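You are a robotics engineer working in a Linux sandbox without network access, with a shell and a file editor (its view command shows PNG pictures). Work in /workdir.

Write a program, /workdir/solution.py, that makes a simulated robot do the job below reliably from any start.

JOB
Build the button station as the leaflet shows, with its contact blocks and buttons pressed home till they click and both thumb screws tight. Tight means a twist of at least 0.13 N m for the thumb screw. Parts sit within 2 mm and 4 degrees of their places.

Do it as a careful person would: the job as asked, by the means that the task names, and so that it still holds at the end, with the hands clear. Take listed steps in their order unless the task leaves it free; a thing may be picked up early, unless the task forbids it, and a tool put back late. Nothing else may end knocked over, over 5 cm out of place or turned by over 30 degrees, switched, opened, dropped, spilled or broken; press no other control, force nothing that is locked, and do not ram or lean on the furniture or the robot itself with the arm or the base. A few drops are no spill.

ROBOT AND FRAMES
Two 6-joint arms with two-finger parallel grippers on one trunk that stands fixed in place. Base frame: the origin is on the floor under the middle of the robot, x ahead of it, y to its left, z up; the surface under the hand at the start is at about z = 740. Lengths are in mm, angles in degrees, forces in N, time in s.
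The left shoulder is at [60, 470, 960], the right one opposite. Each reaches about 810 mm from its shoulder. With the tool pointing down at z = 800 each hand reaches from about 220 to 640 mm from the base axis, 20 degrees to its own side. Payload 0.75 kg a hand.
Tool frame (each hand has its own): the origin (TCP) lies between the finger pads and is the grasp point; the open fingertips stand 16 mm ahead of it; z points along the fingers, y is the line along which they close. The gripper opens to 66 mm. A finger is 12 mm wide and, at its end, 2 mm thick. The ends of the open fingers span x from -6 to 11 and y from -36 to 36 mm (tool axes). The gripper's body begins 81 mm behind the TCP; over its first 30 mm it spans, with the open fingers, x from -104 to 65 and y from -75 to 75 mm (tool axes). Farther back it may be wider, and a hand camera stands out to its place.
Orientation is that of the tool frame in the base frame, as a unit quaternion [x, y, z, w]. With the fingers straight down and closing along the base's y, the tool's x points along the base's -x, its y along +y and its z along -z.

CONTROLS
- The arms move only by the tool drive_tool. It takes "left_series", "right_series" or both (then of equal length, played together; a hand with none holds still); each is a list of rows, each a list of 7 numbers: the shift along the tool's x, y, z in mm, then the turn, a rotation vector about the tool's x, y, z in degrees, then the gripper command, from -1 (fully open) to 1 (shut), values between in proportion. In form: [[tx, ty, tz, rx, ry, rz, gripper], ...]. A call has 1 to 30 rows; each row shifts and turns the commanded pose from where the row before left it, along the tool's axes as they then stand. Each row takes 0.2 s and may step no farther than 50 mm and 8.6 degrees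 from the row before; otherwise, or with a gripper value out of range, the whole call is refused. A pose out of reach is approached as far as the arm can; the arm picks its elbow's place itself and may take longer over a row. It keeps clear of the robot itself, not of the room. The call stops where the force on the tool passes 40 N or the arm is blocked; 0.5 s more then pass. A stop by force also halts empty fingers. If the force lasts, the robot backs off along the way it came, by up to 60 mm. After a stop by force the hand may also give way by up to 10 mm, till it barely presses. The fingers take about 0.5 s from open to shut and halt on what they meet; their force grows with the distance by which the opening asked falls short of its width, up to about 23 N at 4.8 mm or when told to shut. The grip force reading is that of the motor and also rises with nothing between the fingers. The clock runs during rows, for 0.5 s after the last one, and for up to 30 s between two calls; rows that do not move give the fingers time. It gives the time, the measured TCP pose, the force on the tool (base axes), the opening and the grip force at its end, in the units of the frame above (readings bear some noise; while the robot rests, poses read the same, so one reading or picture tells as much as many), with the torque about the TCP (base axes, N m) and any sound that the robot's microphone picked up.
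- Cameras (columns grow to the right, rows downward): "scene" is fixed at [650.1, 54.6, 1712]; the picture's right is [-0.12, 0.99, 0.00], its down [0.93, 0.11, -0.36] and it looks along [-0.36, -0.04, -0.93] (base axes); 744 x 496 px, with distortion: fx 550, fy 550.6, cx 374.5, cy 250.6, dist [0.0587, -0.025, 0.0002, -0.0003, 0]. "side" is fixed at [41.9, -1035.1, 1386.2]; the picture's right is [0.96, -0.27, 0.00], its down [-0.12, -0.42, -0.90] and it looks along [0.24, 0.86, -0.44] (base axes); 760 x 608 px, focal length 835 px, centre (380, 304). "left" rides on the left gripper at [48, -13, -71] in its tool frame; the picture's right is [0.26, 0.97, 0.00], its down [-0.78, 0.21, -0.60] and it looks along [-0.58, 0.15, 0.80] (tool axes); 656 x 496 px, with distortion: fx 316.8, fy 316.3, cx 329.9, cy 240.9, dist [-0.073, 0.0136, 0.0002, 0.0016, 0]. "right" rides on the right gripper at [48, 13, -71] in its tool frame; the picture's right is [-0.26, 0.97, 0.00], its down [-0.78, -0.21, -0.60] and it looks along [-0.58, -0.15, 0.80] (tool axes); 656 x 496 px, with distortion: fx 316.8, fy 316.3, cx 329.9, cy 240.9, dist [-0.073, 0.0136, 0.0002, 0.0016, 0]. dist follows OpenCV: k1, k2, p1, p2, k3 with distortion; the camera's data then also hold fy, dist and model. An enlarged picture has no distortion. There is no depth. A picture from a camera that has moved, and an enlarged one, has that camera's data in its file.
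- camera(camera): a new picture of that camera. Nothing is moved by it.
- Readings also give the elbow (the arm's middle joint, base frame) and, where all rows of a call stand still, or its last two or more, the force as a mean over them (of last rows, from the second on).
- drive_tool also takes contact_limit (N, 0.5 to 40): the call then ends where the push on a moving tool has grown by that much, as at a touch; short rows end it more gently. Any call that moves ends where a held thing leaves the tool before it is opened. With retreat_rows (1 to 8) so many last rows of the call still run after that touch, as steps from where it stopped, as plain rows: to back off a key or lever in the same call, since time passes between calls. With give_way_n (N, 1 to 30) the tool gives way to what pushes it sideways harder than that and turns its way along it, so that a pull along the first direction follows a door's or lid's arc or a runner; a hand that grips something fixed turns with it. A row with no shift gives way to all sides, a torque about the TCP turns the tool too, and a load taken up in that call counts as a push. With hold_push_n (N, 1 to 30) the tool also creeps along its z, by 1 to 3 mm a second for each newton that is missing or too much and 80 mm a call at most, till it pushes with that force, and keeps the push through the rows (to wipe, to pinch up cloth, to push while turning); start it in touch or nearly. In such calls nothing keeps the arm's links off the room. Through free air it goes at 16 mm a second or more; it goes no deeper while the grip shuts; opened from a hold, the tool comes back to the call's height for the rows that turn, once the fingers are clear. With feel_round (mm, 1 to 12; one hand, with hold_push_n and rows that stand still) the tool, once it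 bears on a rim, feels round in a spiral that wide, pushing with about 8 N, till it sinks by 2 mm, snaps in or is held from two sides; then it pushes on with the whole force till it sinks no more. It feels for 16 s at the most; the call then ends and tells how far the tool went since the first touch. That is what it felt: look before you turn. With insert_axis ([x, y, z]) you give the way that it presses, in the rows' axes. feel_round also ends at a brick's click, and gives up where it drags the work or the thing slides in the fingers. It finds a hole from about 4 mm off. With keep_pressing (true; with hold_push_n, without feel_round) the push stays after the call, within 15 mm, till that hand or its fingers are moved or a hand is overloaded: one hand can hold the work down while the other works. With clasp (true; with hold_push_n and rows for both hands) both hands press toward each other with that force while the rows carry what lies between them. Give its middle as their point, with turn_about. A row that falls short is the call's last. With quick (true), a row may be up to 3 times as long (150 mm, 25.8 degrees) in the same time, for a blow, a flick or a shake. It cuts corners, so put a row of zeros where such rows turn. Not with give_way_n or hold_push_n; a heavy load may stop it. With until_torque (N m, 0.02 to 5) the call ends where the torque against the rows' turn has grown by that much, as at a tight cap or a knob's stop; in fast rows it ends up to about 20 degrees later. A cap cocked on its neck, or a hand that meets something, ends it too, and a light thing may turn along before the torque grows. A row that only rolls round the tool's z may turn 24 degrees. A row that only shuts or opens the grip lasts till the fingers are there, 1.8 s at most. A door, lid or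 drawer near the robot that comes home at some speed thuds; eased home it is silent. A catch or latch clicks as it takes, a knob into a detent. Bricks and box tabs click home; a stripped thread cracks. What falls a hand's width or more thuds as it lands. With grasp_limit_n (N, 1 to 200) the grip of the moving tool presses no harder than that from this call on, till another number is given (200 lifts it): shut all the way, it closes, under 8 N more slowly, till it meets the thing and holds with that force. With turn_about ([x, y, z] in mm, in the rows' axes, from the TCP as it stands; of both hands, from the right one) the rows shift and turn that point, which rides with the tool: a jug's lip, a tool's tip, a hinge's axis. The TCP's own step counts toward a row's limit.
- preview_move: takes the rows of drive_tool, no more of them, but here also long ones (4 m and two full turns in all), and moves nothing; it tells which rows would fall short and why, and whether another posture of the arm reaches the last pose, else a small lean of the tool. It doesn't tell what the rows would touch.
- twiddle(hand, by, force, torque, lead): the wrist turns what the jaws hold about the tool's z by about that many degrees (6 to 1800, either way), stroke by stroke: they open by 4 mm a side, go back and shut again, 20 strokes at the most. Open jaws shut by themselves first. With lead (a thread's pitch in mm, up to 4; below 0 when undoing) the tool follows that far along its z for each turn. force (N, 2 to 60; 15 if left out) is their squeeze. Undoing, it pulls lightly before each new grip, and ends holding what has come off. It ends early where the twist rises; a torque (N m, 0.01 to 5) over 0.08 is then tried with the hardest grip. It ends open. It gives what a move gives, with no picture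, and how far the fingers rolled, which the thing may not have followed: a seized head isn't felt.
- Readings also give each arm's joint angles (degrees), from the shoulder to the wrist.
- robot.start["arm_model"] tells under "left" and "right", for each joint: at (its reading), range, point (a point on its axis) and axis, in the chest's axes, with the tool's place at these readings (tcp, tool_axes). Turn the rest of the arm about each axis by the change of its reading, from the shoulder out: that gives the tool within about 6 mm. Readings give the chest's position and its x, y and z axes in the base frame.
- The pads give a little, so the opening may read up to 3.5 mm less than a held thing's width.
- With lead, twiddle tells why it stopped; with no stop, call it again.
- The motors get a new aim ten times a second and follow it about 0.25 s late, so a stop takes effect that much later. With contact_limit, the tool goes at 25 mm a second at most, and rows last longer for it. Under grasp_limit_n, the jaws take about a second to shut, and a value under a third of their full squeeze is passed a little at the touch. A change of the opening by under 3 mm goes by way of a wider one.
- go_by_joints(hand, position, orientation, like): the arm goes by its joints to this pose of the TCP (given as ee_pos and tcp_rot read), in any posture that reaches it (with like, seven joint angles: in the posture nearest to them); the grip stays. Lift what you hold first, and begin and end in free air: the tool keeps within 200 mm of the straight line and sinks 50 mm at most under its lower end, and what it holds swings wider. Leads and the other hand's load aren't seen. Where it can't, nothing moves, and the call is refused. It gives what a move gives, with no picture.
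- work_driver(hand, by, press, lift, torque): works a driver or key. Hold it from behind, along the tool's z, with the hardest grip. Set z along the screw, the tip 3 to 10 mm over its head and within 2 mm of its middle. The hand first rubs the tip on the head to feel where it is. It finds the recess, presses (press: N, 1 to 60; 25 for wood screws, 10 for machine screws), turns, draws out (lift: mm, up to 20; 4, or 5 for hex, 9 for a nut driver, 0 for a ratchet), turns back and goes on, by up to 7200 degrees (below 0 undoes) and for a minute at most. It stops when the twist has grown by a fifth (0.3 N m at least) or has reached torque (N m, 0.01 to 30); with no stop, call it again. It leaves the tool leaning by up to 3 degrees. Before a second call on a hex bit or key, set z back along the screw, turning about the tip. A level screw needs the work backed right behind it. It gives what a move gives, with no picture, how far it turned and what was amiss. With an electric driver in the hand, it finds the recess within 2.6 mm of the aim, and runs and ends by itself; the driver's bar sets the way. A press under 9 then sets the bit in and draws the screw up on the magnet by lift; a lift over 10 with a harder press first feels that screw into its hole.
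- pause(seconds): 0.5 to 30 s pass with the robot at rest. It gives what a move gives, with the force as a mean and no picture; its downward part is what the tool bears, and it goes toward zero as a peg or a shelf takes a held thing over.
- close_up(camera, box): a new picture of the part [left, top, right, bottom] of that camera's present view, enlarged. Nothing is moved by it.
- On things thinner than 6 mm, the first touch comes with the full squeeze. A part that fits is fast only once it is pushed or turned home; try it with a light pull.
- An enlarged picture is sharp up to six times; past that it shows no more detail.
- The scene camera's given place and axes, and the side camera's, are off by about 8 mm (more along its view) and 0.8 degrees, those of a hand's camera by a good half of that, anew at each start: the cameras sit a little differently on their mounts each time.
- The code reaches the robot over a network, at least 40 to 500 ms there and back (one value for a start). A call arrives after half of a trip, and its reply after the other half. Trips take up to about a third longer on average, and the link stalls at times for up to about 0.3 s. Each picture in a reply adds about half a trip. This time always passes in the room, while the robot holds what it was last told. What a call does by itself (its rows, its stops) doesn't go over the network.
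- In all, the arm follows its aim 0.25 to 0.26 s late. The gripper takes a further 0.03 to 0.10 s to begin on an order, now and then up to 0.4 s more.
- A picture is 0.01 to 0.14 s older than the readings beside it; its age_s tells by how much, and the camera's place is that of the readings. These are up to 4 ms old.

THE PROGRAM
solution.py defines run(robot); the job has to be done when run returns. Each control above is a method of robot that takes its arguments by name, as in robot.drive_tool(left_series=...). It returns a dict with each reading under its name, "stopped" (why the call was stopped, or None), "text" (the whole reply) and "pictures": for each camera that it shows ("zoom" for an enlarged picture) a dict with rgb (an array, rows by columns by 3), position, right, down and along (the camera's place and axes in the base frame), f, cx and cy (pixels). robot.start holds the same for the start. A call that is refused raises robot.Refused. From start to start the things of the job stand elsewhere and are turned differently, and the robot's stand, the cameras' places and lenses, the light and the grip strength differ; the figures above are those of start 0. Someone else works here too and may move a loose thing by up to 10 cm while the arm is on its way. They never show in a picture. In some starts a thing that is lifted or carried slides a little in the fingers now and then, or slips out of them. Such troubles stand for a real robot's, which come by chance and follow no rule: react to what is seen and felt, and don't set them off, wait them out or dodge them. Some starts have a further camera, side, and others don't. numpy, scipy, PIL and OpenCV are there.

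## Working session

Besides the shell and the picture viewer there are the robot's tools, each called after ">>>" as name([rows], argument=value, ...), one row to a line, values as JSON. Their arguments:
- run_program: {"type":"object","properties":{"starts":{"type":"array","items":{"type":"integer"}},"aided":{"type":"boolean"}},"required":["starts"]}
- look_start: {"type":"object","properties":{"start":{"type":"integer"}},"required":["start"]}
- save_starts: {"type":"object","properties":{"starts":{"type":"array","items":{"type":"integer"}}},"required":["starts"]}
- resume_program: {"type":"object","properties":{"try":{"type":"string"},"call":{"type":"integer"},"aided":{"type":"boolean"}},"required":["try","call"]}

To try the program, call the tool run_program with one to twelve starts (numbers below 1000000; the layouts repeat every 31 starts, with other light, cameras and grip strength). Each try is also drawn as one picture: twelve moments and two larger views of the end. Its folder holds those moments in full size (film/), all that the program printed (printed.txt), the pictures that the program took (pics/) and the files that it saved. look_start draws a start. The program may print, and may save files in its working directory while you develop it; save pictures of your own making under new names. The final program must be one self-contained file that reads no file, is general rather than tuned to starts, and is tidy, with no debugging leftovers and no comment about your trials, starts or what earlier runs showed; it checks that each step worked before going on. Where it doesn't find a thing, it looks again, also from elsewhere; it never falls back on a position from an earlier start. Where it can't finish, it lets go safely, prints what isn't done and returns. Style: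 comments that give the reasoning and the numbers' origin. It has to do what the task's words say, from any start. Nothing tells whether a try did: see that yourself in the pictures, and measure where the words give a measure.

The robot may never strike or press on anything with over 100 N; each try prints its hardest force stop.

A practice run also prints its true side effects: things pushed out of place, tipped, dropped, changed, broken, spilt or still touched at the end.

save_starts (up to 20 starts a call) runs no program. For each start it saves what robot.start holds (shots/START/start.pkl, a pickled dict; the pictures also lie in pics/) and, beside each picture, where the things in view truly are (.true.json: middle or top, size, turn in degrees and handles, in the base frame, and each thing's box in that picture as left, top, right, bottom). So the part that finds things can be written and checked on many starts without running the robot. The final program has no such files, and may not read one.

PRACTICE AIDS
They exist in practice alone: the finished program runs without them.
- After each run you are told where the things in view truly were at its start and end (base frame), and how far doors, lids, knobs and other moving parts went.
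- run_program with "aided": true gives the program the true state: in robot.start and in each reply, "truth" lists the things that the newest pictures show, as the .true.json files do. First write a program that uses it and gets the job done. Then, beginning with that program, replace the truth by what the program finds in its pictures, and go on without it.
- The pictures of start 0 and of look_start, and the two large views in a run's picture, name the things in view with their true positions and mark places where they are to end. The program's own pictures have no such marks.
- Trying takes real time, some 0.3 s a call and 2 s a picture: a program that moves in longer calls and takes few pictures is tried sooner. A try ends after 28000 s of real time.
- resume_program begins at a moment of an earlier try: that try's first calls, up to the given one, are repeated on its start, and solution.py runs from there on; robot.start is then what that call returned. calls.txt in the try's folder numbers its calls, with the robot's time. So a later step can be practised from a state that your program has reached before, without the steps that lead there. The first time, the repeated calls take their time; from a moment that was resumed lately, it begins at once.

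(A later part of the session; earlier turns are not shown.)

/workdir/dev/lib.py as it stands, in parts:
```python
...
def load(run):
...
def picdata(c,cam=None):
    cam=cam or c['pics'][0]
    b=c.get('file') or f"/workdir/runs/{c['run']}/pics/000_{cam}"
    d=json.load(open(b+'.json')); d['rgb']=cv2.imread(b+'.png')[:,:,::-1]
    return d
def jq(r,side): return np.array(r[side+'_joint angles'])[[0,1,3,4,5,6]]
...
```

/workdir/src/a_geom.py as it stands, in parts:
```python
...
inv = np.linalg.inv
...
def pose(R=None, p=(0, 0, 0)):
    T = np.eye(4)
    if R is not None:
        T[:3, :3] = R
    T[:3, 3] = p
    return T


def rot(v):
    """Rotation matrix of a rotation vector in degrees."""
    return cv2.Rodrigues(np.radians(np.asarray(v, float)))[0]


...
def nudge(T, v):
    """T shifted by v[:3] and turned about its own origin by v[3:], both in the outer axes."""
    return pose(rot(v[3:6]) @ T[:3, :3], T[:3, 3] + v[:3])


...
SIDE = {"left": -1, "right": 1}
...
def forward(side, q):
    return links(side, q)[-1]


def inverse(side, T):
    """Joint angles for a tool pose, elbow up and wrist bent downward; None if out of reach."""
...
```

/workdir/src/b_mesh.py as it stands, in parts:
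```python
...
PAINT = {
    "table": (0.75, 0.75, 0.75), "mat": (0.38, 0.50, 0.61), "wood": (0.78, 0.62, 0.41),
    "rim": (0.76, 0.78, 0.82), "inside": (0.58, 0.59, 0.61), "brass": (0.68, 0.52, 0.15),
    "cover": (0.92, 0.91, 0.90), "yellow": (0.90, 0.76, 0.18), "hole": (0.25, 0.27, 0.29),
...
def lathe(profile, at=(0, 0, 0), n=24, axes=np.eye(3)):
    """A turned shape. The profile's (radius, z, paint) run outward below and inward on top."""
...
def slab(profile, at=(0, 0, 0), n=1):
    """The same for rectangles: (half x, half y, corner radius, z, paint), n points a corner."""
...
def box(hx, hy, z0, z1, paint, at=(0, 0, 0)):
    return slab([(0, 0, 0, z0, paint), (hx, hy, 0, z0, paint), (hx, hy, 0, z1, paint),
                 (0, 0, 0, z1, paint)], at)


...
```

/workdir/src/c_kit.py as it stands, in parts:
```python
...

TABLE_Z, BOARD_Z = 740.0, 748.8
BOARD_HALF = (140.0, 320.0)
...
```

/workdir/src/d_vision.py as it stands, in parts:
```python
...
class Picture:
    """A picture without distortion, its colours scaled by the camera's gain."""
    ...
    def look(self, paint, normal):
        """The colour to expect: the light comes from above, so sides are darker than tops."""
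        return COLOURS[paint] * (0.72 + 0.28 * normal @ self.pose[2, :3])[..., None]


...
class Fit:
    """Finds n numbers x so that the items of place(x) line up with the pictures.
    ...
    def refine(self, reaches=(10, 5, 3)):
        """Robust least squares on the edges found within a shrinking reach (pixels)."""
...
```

```bash
cd /workdir; python3 - <<'E'
s=open('src/c_kit.py').read()
i=s.index('TABLE_Z, BOARD_Z')
s=s[:i]+'''TABLE_Z, BOARD_Z = 740.0, 748.6
BOARD_HALF = np.array([140.0, 320.0])
STATION = np.array([-60.0, 0.0, BOARD_Z])      # middle of the base's underside
POSTS = [np.array([100.0, y, BOARD_Z]) for y in (-170.0, 170.0)]
# The leaflet's order, from the cable gland on: white, green, blue, and red in the yellow ring.
SLOT_Y = {"white": 63.0, "green": 21.0, "blue": -21.0, "red": -63.0}
SCREW_Y = (101.0, -101.0)
FLOOR, POCKET_TOP, LEDGE, RIM = 3.0, 10.0, 16.0, 22.0      # heights in the base


def board_meshes():
    hx, hy = BOARD_HALF
    meshes = [
        slab([(hx, hy, 0, TABLE_Z, "wood"), (hx, hy, 0, 748.1, "wood"), (134.2, 314.2, 0, 748.1, "mat"),
              (134.2, 314.2, 0, BOARD_Z, "mat"), (0, 0, 0, BOARD_Z, "mat")]),
        slab([(29, 116, 5, 0, "rim"), (29, 116, 5, LEDGE, "rim"), (25.5, 112.5, 3, LEDGE, "rim"),
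              (25.5, 112.5, 3, RIM, "rim"), (22.4, 109.4, 2, RIM, "inside"),
              (22.4, 109.4, 2, FLOOR, "inside"), (0, 0, 0, FLOOR, "inside")], STATION, 4),
        lathe([(7.5, 0, "black"), (7.5, 13, "black"), (4, 18, "black"), (0, 18, "black")],
              STATION + [0, 116, 9], 12, rot(-90 * X))]
    for post in POSTS:
        meshes.append(lathe([(16, 0, "wood"), (16, 3, "wood"), (9, 3, "wood"), (9, 46, "wood"),
                             (3.5, 46, "hole"), (0, 46, "hole")], post))
    for corner in np.array([[1, 1, 0], [1, -1, 0], [-1, 1, 0], [-1, -1, 0]]):
        meshes.append(box(4.9, 18.3, 0, 6.9, "wood", STATION + corner * [34.8, 108.5, 0]))
        meshes.append(box(7.8, 4.9, 0, 6.9, "wood", STATION + corner * [22.1, 121.9, 0]))
    for y in SLOT_Y.values():
        meshes.append(slab([(20.4, 12.4, 0, FLOOR, "inside"), (20.4, 12.4, 0, 9.7, "inside"),
                            (17.1, 9.1, 0, 9.7, "inside"), (17.1, 9.1, 0, FLOOR, "inside")],
                           STATION + y * Y))
    for y in SCREW_Y:
        meshes.append(lathe([(6.9, FLOOR, "brass"), (6.9, 21.6, "brass"), (0, 21.6, "brass")],
                            STATION + y * Y))
    return meshes


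BOARD = board_meshes()
'''
open('src/c_kit.py','w').write(s)
s=open('src/b_mesh.py').read()
s=s.replace('''"mat": (0.38, 0.50, 0.61), "wood": (0.78, 0.62, 0.41)''','''"mat": (0.41, 0.51, 0.59), "wood": (0.72, 0.60, 0.44)''').replace('''"rim": (0.76, 0.78, 0.82), "inside": (0.58, 0.59, 0.61), "brass": (0.68, 0.52, 0.15)''','''"rim": (0.72, 0.74, 0.76), "inside": (0.53, 0.54, 0.55), "brass": (0.60, 0.46, 0.18)''')
open('src/b_mesh.py','w').write(s)
s=open('src/d_vision.py').read()
s=s.replace("(0.72 + 0.28 * normal @ self.pose[2, :3])","(0.65 + 0.35 * np.maximum(normal @ self.pose[2, :3], -0.4))")
open('src/d_vision.py','w').write(s)
E
cat > dev/ba3.py <<'E'
exec(open('/workdir/dev/lib.py').read())
out=pickle.load(open('dev/ba1.pkl','rb'))
for o in out:
    o['gain']=o['gain']*np.array([.38/.41,.5/.51,.61/.59])
    p=Picture(picdata(o['c']),o['gain'])
    f=Fit([p],lambda x:[[(BOARD,inv(nudge(p.told,x*o['sig']))@o['W'])]],6,spacing=8); f.x=o['x']; f.refine((8,4,3))
    o.update(x=f.x,support=f.support,count=f.count,info=f.information,told=p.told)
pickle.dump(out,open('dev/ba3.pkl','wb'))
E
export OMP_NUM_THREADS=1; time python3 dev/ba3.py; cat > dev/ba4.py <<'E'
exec(open('/workdir/dev/lib.py').read())
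out=pickle.load(open('dev/ba3.pkl','rb'))
for run in ('007_start7','007_start12'):
  for s in SIDE:
    O=[o for o in out if o['c']['run']==run and o['c']['args']['camera']==s and o['support']>.25 and o['count']>300 and o['c']['call']=='camera']
    for o in O[:14]:
        q=jq(o['c']['read'],s); T=forward(s,q); M=inv(T)@o['told']; C=nudge(o['told'],o['x']*o['sig'])
        q2=inverse(s,C@inv(M))
        print(run[-2:],s[0],q.round().astype(int),q2-q if q2 is not None else None,np.sqrt(np.diag(inv(o['info'])))*o['sig'],round(o['support'],2))
E
python3 dev/ba4.py
```

```text
t7 l [53 30 81  0 71 45] [-1.6  -1.06  1.42  3.07  0.23  3.02] [0.21 0.3  0.22 0.06 0.06 0.03] 0.5
t7 l [53 30 80  0 71 46] [-1.63 -1.12  1.48  3.11  0.22  2.95] [0.2  0.29 0.21 0.06 0.06 0.03] 0.49
t7 l [53 31 82  0 70 45] [-1.58 -1.01  1.34  3.06  0.27  3.05] [0.19 0.3  0.22 0.07 0.06 0.03] 0.47
t7 l [ 53  45  55   0  79 151] [-0.79 -0.18 -0.35  2.38  1.28  4.17] [0.39 0.33 0.35 0.1  0.12 0.05] 0.59
t7 l [58 30 80 -2 54 64] [-1.38 -1.13  1.88  3.12 -0.28  3.17] [0.21 0.3  0.23 0.05 0.06 0.03] 0.56
t7 l [58 53 44  0 84 94] [-1.06 -1.53  2.32  2.75 -0.12  3.72] [0.26 0.26 0.18 0.07 0.08 0.04] 0.45
t7 l [ 47  35  78 -18  80  15] [-1.78 -0.57  0.24  3.01  0.96  3.08] [0.92 0.76 0.46 0.14 0.18 0.15] 0.32
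t7 l [ 47  33  78 -18  80  14] [-1.84 -0.63  0.32  3.05  0.87  2.92] [0.76 0.74 0.42 0.13 0.16 0.13] 0.35
t7 l [ 47  35  79 -18  80  14] [-2.12  0.35 -1.26  3.21  1.98  2.64] [1.04 0.77 0.46 0.14 0.19 0.14] 0.33
t7 l [58 41 55  0 86 80] [-1.15 -1.61  2.41  2.72 -0.3   3.61] [0.31 0.35 0.26 0.07 0.08 0.03] 0.64
t7 l [ 48  61  33  21 114   7] [-1.92 -0.08 -0.17  3.13  1.86  3.17] [0.81 0.39 0.28 0.1  0.22 0.03] 0.57
t7 l [ 48  18 102  -4  50  95] [-1.01 -0.66  0.79  2.7   0.51  3.79] [0.32 0.33 0.37 0.08 0.09 0.06] 0.49
t7 l [ 48  17 101  -3  50  95] [-1.04 -0.68  0.77  2.68  0.55  3.8 ] [0.34 0.34 0.39 0.07 0.09 0.06] 0.5
t7 l [ 48  18 102  -4  50  95] [-1.04 -0.65  0.8   2.68  0.48  3.75] [0.31 0.34 0.37 0.08 0.09 0.06] 0.48
t7 r [36 26 87 10 89 -2] [-1.    0.18 -0.27  3.67 -0.25 -3.06] [0.25 0.34 0.16 0.06 0.05 0.04] 0.41
t7 r [38 47 56 -4 92 -2] [-1.07  0.22 -0.23  3.64 -0.31 -3.18] [0.35 0.19 0.13 0.04 0.08 0.04] 0.42
t7 r [42 19 92  0 70 24] [-1.27  0.43 -0.6   3.69  0.07 -3.32] [0.35 0.31 0.16 0.05 0.08 0.04] 0.51
t7 r [ 45  49  41  -7 100  69] [-1.54  1.08 -1.83  3.66  0.67 -3.58] [0.4  0.33 0.41 0.09 0.1  0.05] 0.51
t7 r [ 45  49  41  -7 100  70] [-1.54  1.22 -2.11  3.74  0.81 -3.66] [0.42 0.33 0.4  0.09 0.1  0.05] 0.5
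t7 r [45 50 42 -8 99 69] [-1.59  0.98 -1.74  3.78  0.61 -3.72] [0.35 0.3  0.41 0.09 0.09 0.05] 0.48
t7 r [ 42  15 121 -61  38 -28] [-1.19 -0.19  1.24  2.27 -0.91 -1.55] [0.36 0.4  0.37 0.11 0.1  0.04] 0.46
t7 r [42 35 72  0 74 27] [-1.24  0.4  -0.63  3.64 -0.03 -3.33] [0.28 0.21 0.17 0.04 0.07 0.05] 0.5
t7 r [55 50 40  3 96  4] [-1.03  0.53 -0.96  3.5   0.19 -3.14] [0.26 0.29 0.18 0.05 0.06 0.04] 0.52
t7 r [48 32 87  2 68 75] [-1.81  0.58 -0.83  3.93  0.42 -3.9 ] [0.19 0.22 0.18 0.06 0.07 0.05] 0.39
t7 r [48 31 87  2 68 75] [-1.84  0.6  -0.86  3.94  0.44 -3.92] [0.21 0.23 0.18 0.06 0.07 0.04] 0.43
t7 r [48 32 88  1 68 75] [-1.85  0.61 -0.87  3.95  0.49 -3.96] [0.19 0.21 0.18 0.06 0.07 0.05] 0.37
t7 r [ 58  40  65   0  76 150] [-2.26 -0.36  0.75  4.54 -0.48 -4.53] [0.87 0.34 0.27 0.09 0.25 0.04] 0.47
t7 r [ 52  20  95 -20  64  94] [-1.92  0.23 -0.47  4.14  0.   -4.25] [0.33 0.42 0.46 0.11 0.09 0.07] 0.47
12 l [ 30  18 103   0  59  40] [-0.43  0.72 -0.14  0.53 -0.89  2.01] [0.57 1.33 0.32 0.32 0.12 0.07] 0.55
12 l [ 30  20 104   0  58  40] [-0.43  0.82 -0.27  0.46 -0.79  2.04] [0.53 1.14 0.25 0.28 0.11 0.07] 0.51
12 l [ 38  26  82 -13  78   4] [-0.47  0.65 -0.14  0.88 -0.8   2.12] [0.58 0.57 0.28 0.11 0.12 0.07] 0.55
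12 l [ 48  23 105 -20  48  60] [-0.73  0.51 -0.    0.48 -1.21  1.95] [0.23 0.3  0.23 0.07 0.07 0.1 ] 0.42
12 l [ 59  37  74   0  70 113] [-0.42 -0.09  1.08  0.21 -1.28  2.17] [0.3  0.24 0.22 0.06 0.1  0.05] 0.33
12 l [ 44  63  28  -4 102  74] [-0.45 -1.37  3.45  0.37 -2.65  2.13] [0.15 0.15 0.17 0.05 0.05 0.04] 0.53
12 l [ 44  64  26  -4 103  74] [-0.52 -1.54  3.82  0.43 -2.87  2.12] [0.15 0.15 0.17 0.05 0.05 0.04] 0.53
12 l [ 45  65  27  -4 102  74] [-0.43 -1.45  3.64  0.33 -2.78  2.16] [0.12 0.13 0.15 0.04 0.04 0.04] 0.52
12 l [ 54  46  58  -8  94 153] [-0.31 -0.27  1.16  0.11 -0.48  2.09] [0.28 0.32 0.38 0.13 0.12 0.07] 0.66
12 l [33 19 96  0 68 14] [-0.51  0.64 -0.    0.93 -0.97  1.77] [0.35 0.43 0.17 0.09 0.07 0.06] 0.52
12 l [ 37   9 112  -2  38  42] [-0.1   0.96 -1.36  0.7   0.57  2.56] [0.57 0.99 0.7  0.13 0.15 0.14] 0.49
12 l [44 32 78 18 91 35] [-0.05 -0.11  1.28  0.35 -1.91  2.07] [0.52 0.48 0.33 0.11 0.13 0.04] 0.33
12 l [44 32 77 18 92 36] [-0.08 -0.17  1.32  0.38 -1.89  2.04] [0.55 0.49 0.33 0.11 0.13 0.04] 0.33
12 l [44 34 78 18 91 36] [-0.15  0.14  0.91  0.43 -1.6   2.05] [0.7  0.42 0.34 0.1  0.19 0.04] 0.34
12 r [36 32 70  0 79 30] [ 1.22  0.36 -1.67 -0.41  1.54  0.19] [0.67 1.14 0.48 0.23 0.14 0.09] 0.44
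12 r [36 32 70  0 80 31] [ 1.24  0.35 -1.78 -0.41  1.67  0.21] [0.73 1.22 0.51 0.23 0.15 0.09] 0.45
12 r [37 33 71  0 78 31] [ 1.2   0.32 -1.59 -0.38  1.48  0.14] [0.57 1.03 0.45 0.21 0.13 0.08] 0.44
12 r [ 59  42  56 -14  98 113] [ 0.22  3.03 -6.11 -0.37  3.39 -1.47] [0.29 0.31 0.41 0.08 0.08 0.05] 0.55
12 r [58 62 27  2 76 92] None [0.19 0.21 0.2  0.05 0.06 0.04] 0.37
12 r [ 51  23  95   0  64 140] [-0.54  1.   -2.94 -0.05  2.28 -1.67] [0.74 0.74 0.9  0.24 0.2  0.06] 0.56
12 r [26 33 78 31 91 34] [ 0.74  0.85 -2.99 -0.16  1.94  0.59] [0.54 0.34 0.17 0.06 0.1  0.03] 0.56
12 r [26 33 77 32 91 34] [ 0.73  0.94 -3.22 -0.16  2.08  0.69] [0.54 0.31 0.17 0.05 0.1  0.03] 0.57
12 r [26 35 78 31 91 34] [ 0.69  0.93 -3.11 -0.17  2.05  0.56] [0.51 0.32 0.16 0.06 0.1  0.04] 0.54
12 r [ 29  21  93  22  78 -16] [ 0.96 -1.07 -0.15 -0.31  0.93  0.18] [0.59 0.37 0.55 0.06 0.12 0.03] 0.31
12 r [50 41 55  0 84 84] [ 0.61  2.7  -5.93 -0.37  3.7  -0.46] [0.32 0.31 0.29 0.06 0.08 0.04] 0.53
12 r [ 43  29  77   1  71 132] [-0.31  1.56 -3.81 -0.2   2.72 -1.3 ] [0.53 0.41 0.21 0.09 0.1  0.06] 0.5
12 r [33 40 69 36 80 -8] [ 0.58 -0.8  -0.45 -0.38  1.03  0.06] [0.3  0.19 0.27 0.06 0.07 0.03] 0.53
12 r [33 41 68 37 80 -8] [ 0.55 -0.85 -0.38 -0.34  1.03  0.02] [0.3  0.19 0.28 0.06 0.07 0.03] 0.55
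real	0m43.270s
user	0m44.084s
sys	0m1.104s
```

```bash
cd /workdir; ls -la . src dev runs; wc -l src/*.py dev/*.py; cat src/a_geom.py src/b_mesh.py
```

```text
.:
total 60
drwxr-xr-x  9 agent agent  4096 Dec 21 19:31 .
drwxr-xr-x 22 root  root   4096 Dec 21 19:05 ..
drwxr-xr-x  2 agent agent  4096 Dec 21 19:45 dev
drwxr-xr-x  2 agent agent  4096 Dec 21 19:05 pics
drwxr-xr-x 15 agent agent  4096 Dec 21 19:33 runs
drwxr-xr-x 33 agent agent  4096 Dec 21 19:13 shots
-rw-r--r--  1 agent agent 24443 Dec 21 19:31 solution.py
drwxr-xr-x  2 agent agent  4096 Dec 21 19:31 src
drwxr-xr-x  3 agent agent  4096 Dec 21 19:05 start0
drwxr-xr-x  2 agent agent  4096 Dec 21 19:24 view

dev:
total 3720
drwxr-xr-x 2 agent agent    4096 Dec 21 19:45 .
drwxr-xr-x 9 agent agent    4096 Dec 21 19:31 ..
-rw-r--r-- 1 agent agent 1746251 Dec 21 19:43 ba1.pkl
-rw-r--r-- 1 agent agent     968 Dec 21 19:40 ba1.py
-rw-r--r-- 1 agent agent    1222 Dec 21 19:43 ba2.py
-rw-r--r-- 1 agent agent 1978845 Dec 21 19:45 ba3.pkl
-rw-r--r-- 1 agent agent     438 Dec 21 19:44 ba3.py
-rw-r--r-- 1 agent agent     590 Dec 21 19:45 ba4.py
-rw-r--r-- 1 agent agent     650 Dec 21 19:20 e1.py
-rw-r--r-- 1 agent agent    1854 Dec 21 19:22 e2.py
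-rw-r--r-- 1 agent agent    3557 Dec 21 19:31 e3.py
-rw-r--r-- 1 agent agent    2145 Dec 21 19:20 k.py
-rw-r--r-- 1 agent agent    1040 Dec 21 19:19 kin0.py
-rw-r--r-- 1 agent agent     783 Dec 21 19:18 leaf.py
-rw-r--r-- 1 agent agent    4727 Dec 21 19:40 lib.py
-rw-r--r-- 1 agent agent    1820 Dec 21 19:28 m0.py
-rw-r--r-- 1 agent agent     618 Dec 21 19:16 mont.py
-rw-r--r-- 1 agent agent     949 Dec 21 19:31 recorder.py
-rw-r--r-- 1 agent agent     828 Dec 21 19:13 sheet.py
-rw-r--r-- 1 agent agent     585 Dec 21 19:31 t1.py

runs:
total 60
drwxr-xr-x 15 agent agent 4096 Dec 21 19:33 .
drwxr-xr-x  9 agent agent 4096 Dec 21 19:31 ..
drwxr-xr-x  4 agent agent 4096 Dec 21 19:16 003_start6
drwxr-xr-x  4 agent agent 4096 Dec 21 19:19 004_start0
drwxr-xr-x  4 agent agent 4096 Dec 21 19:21 005_start0
drwxr-xr-x  4 agent agent 4096 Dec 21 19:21 005_start1
drwxr-xr-x  4 agent agent 4096 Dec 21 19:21 005_start2
drwxr-xr-x  4 agent agent 4096 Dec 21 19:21 005_start3
drwxr-xr-x  4 agent agent 4096 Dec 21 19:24 006_start6
drwxr-xr-x  4 agent agent 4096 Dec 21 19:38 007_start12
drwxr-xr-x  4 agent agent 4096 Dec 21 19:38 007_start15
drwxr-xr-x  4 agent agent 4096 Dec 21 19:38 007_start2
drwxr-xr-x  4 agent agent 4096 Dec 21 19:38 007_start26
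drwxr-xr-x  4 agent agent 4096 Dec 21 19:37 007_start5
drwxr-xr-x  4 agent agent 4096 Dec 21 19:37 007_start7

src:
total 36
drwxr-xr-x 2 agent agent  4096 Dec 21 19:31 .
drwxr-xr-x 9 agent agent  4096 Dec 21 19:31 ..
-rw-r--r-- 1 agent agent  3622 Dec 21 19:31 a_geom.py
-rw-r--r-- 1 agent agent  5269 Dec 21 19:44 b_mesh.py
-rw-r--r-- 1 agent agent  2445 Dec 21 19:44 c_kit.py
-rw-r--r-- 1 agent agent 11064 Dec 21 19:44 d_vision.py
  123 src/a_geom.py
  104 src/b_mesh.py
   44 src/c_kit.py
  209 src/d_vision.py
   22 dev/ba1.py
   25 dev/ba2.py
    8 dev/ba3.py
    9 dev/ba4.py
   16 dev/e1.py
   34 dev/e2.py
   64 dev/e3.py
   44 dev/k.py
   22 dev/kin0.py
   17 dev/leaf.py
   80 dev/lib.py
   33 dev/m0.py
   15 dev/mont.py
   19 dev/recorder.py
   19 dev/sheet.py
   14 dev/t1.py
  921 total
import cv2
import numpy as np
from scipy.spatial.transform import Rotation

# ----------------------------------------------------------------------------------------------
# Poses (4 x 4 matrices, mm) and the arms' kinematics (degrees)
# ----------------------------------------------------------------------------------------------

X, Y, Z = np.eye(3)
inv = np.linalg.inv
norm = np.linalg.norm


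def unit(v):
    return v / (norm(v, axis=-1, keepdims=True) + 1e-12)


def pose(R=None, p=(0, 0, 0)):
    T = np.eye(4)
    if R is not None:
        T[:3, :3] = R
    T[:3, 3] = p
    return T


def rot(v):
    """Rotation matrix of a rotation vector in degrees."""
    return cv2.Rodrigues(np.radians(np.asarray(v, float)))[0]


def rotvec(R):
    return Rotation.from_matrix(R[:3, :3]).as_rotvec(degrees=True)


def turn(v):
    return pose(rot(v))


def shift(p):
    return pose(None, p)


def twist(v):
    """Pose of six numbers: a shift, then a rotation vector."""
    return pose(rot(v[3:6]), v[:3])


def untwist(T):
    return np.r_[T[:3, 3], rotvec(T)]


def apply(T, points):
    return np.asarray(points, float) @ T[:3, :3].T + T[:3, 3]


def angle(a, b):
    return float(np.degrees(np.arccos(np.clip(unit(a) @ unit(b), -1, 1))))


def heading(v):
    return float(np.degrees(np.arctan2(v[1], v[0])))


def align(a, b):
    """The least rotation that takes direction a to direction b."""
    axis = np.cross(a, b)
    if norm(axis) < 1e-9:
        axis = np.cross(a, X if abs(a[0]) < 0.9 else Y)
    return rot(unit(axis) * angle(a, b))


def frame(y, z, p):
    return pose(np.column_stack([np.cross(y, z), y, z]), p)


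def nudge(T, v):
    """T shifted by v[:3] and turned about its own origin by v[3:], both in the outer axes."""
    return pose(rot(v[3:6]) @ T[:3, :3], T[:3, 3] + v[:3])


# Link lengths and joint ranges are those of robot.start["arm_model"], turned back to zero angles.
# The left arm counts its three roll joints the other way round.
SIDE = {"left": -1, "right": 1}
ELBOW_OFFSET, UPPER_ARM, FOREARM, HAND_LENGTH = 59.55, 300.0, 300.0, 199.74
Q_LOW = np.array([-175, -104, 2, -175, -105, -175.0])
Q_HIGH = np.array([175, 70, 178, 175, 126, 175.0])


def shoulder(side):
    return np.array([60.0, -470.0 * SIDE[side], 960.0])


def links(side, q):
    """The frames after each of the six joints; the last one stands at the TCP."""
    s = SIDE[side]
    steps = ((Z * s, shoulder(side)), (Y, 0 * X), (Y, [ELBOW_OFFSET, 0, UPPER_ARM]),
             (Z * s, FOREARM * Z), (Y, 0 * X), (Z * s, HAND_LENGTH * Z))
    T, frames = np.eye(4), []
    for (axis, origin), value in zip(steps, q):
        T = T @ pose(rot(axis * value), origin)
        frames.append(T)
    return frames


def forward(side, q):
    return links(side, q)[-1]


def inverse(side, T):
    """Joint angles for a tool pose, elbow up and wrist bent downward; None if out of reach."""
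    s = SIDE[side]
    w = T[:3, 3] - HAND_LENGTH * T[:3, 2] - shoulder(side)
    upper, bend = np.hypot(ELBOW_OFFSET, UPPER_ARM), np.arctan2(ELBOW_OFFSET, UPPER_ARM)
    c = (w @ w - upper ** 2 - FOREARM ** 2) / (2 * upper * FOREARM)
    if abs(c) > 1:
        return None
    e = np.arccos(c)
    swing = np.arctan2(w[1], w[0])
    lift = (np.arctan2(np.hypot(w[0], w[1]), w[2]) - bend
            - np.arctan2(FOREARM * np.sin(e), upper + FOREARM * np.cos(e)))
    M = (rot(Z * np.degrees(swing)) @ rot(Y * np.degrees(lift + e + bend))).T @ T[:3, :3]
    return np.degrees([s * swing, lift, e + bend, s * np.arctan2(M[1, 2], M[0, 2]),
                       np.arccos(np.clip(M[2, 2], -1, 1)), s * np.arctan2(M[2, 1], -M[2, 0])])


# ----------------------------------------------------------------------------------------------
# Shapes: meshes of four-sided faces, which serve to predict what a camera sees
# ----------------------------------------------------------------------------------------------

# How each material looks on an upward face, with the table's grey scaled to 0.75.
PAINT = {
    "table": (0.75, 0.75, 0.75), "mat": (0.41, 0.51, 0.59), "wood": (0.72, 0.60, 0.44),
    "rim": (0.72, 0.74, 0.76), "inside": (0.53, 0.54, 0.55), "brass": (0.60, 0.46, 0.18),
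    "cover": (0.92, 0.91, 0.90), "yellow": (0.90, 0.76, 0.18), "hole": (0.25, 0.27, 0.29),
    "black": (0.17, 0.17, 0.18), "steel": (0.70, 0.70, 0.73), "finger": (0.15, 0.15, 0.16),
    "white": (0.90, 0.89, 0.89), "green": (0.24, 0.62, 0.31), "blue": (0.22, 0.36, 0.72),
    "red": (0.78, 0.20, 0.18), "paper": (0.90, 0.89, 0.88),
}
MATERIALS = list(PAINT)
COLOURS = np.array(list(PAINT.values()))


class Mesh:
    """A surface through rings of equally many points; paints[k] covers ring k to ring k + 1."""

    def __init__(self, rings, paints):
        rings = np.asarray(rings, float)
        count, n = rings.shape[:2]
        self.points = rings.reshape(-1, 3)
        band, i = np.divmod(np.arange((count - 1) * n), n)
        j = (i + 1) % n
        self.faces = np.stack([band * n + i, band * n + j, band * n + n + j, band * n + n + i], 1)
        c = self.points[self.faces]
        self.normals = unit(np.cross(c[:, 2] - c[:, 0], c[:, 3] - c[:, 1]))
        self.paint = np.array([MATERIALS.index(p) for p in paints])[band]
        face = np.arange(len(band))
        # An edge is (point, point, face, face); on an open border both faces are the same.
        edges = np.vstack([
            np.stack([*self.faces.T[[0, 1]], face, np.where(band > 0, face - n, face)], 1),
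            np.stack([*self.faces.T[[3, 2]], face, face], 1)[-n:],
            np.stack([*self.faces.T[[1, 2]], face, band * n + j], 1)])
        self.edges = edges[norm(self.points[edges[:, 0]] - self.points[edges[:, 1]], axis=1) > 1e-6]
        a, b = self.edges[:, 2], self.edges[:, 3]
        self.sharp = ((a == b) | (self.paint[a] != self.paint[b])
                      | ((self.normals[a] * self.normals[b]).sum(1) < 0.6))
        self.centre = (self.points.min(0) + self.points.max(0)) / 2
        self.radius = norm(self.points - self.centre, axis=1).max()


def lathe(profile, at=(0, 0, 0), n=24, axes=np.eye(3)):
    """A turned shape. The profile's (radius, z, paint) run outward below and inward on top."""
    a = np.arange(n) * 2 * np.pi / n
    # The corners lie a little outside the circle, so that the sides straddle it.
    circle = np.stack([np.cos(a), np.sin(a), 0 * a], 1) * 2 / (1 + np.cos(np.pi / n))
    return Mesh([(circle * r + z * Z) @ axes.T + at for r, z, _ in profile],
                [p[2] for p in profile[:-1]])


def slab(profile, at=(0, 0, 0), n=1):
    """The same for rectangles: (half x, half y, corner radius, z, paint), n points a corner."""
    a = np.radians(np.add.outer([0, 90, 180, 270], np.linspace(0, 90, n))).ravel()
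    signs = np.repeat([[1, 1], [-1, 1], [-1, -1], [1, -1]], n, axis=0)
    arc = np.stack([np.cos(a), np.sin(a)], 1)
    return Mesh([np.c_[signs * [hx - r, hy - r] + r * arc, np.full(4 * n, z)] + at
                 for hx, hy, r, z, _ in profile], [p[4] for p in profile[:-1]])


def box(hx, hy, z0, z1, paint, at=(0, 0, 0)):
    return slab([(0, 0, 0, z0, paint), (hx, hy, 0, z0, paint), (hx, hy, 0, z1, paint),
                 (0, 0, 0, z1, paint)], at)


def cast(items, rays):
    """What each ray from the camera meets first: depth, item number, paint and normal.

    items are (meshes, pose in the camera's frame); rays have z = 1.
    """
    depth = np.full(len(rays), np.inf)
    owner, paint = np.full(len(rays), -1), np.zeros(len(rays), int)
    normal = np.zeros((len(rays), 3))
    ways = unit(rays)
    for k, (meshes, T) in enumerate(items):
        for m in meshes:
            c = apply(T, m.centre)
            gap = c @ c - m.radius ** 2
            near = np.arange(len(rays)) if gap < 0 else np.flatnonzero(ways @ c > np.sqrt(gap))
            if not len(near):
                continue
            corners, normals = apply(T, m.points)[m.faces], m.normals @ T[:3, :3].T
            offsets = (corners[:, 0] * normals).sum(1)
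            front = np.flatnonzero(offsets < -1e-6)
            if not len(front):
                continue
            corners, own = corners[front].astype(np.float32), rays[near].astype(np.float32)
            # A ray meets a face if it lies inside the four planes through the eye and its sides.
            walls = np.cross(corners, np.roll(corners, -1, 1) - corners)
            inside = own @ walls[:, 0].T <= 0
            for side in (1, 2, 3):
                inside &= own @ walls[:, side].T <= 0
            i, f = np.nonzero(inside)
            i, f = near[i], front[f]
            d = offsets[f] / np.minimum((rays[i] * normals[f]).sum(1), -1e-9)
            order = np.argsort(-d)
            order = order[d[order] < depth[i[order]]]
            i, f = i[order], f[order]
            depth[i], owner[i], paint[i], normal[i] = d[order], k, m.paint[f], normals[f]
    return depth, owner, paint, normal
```

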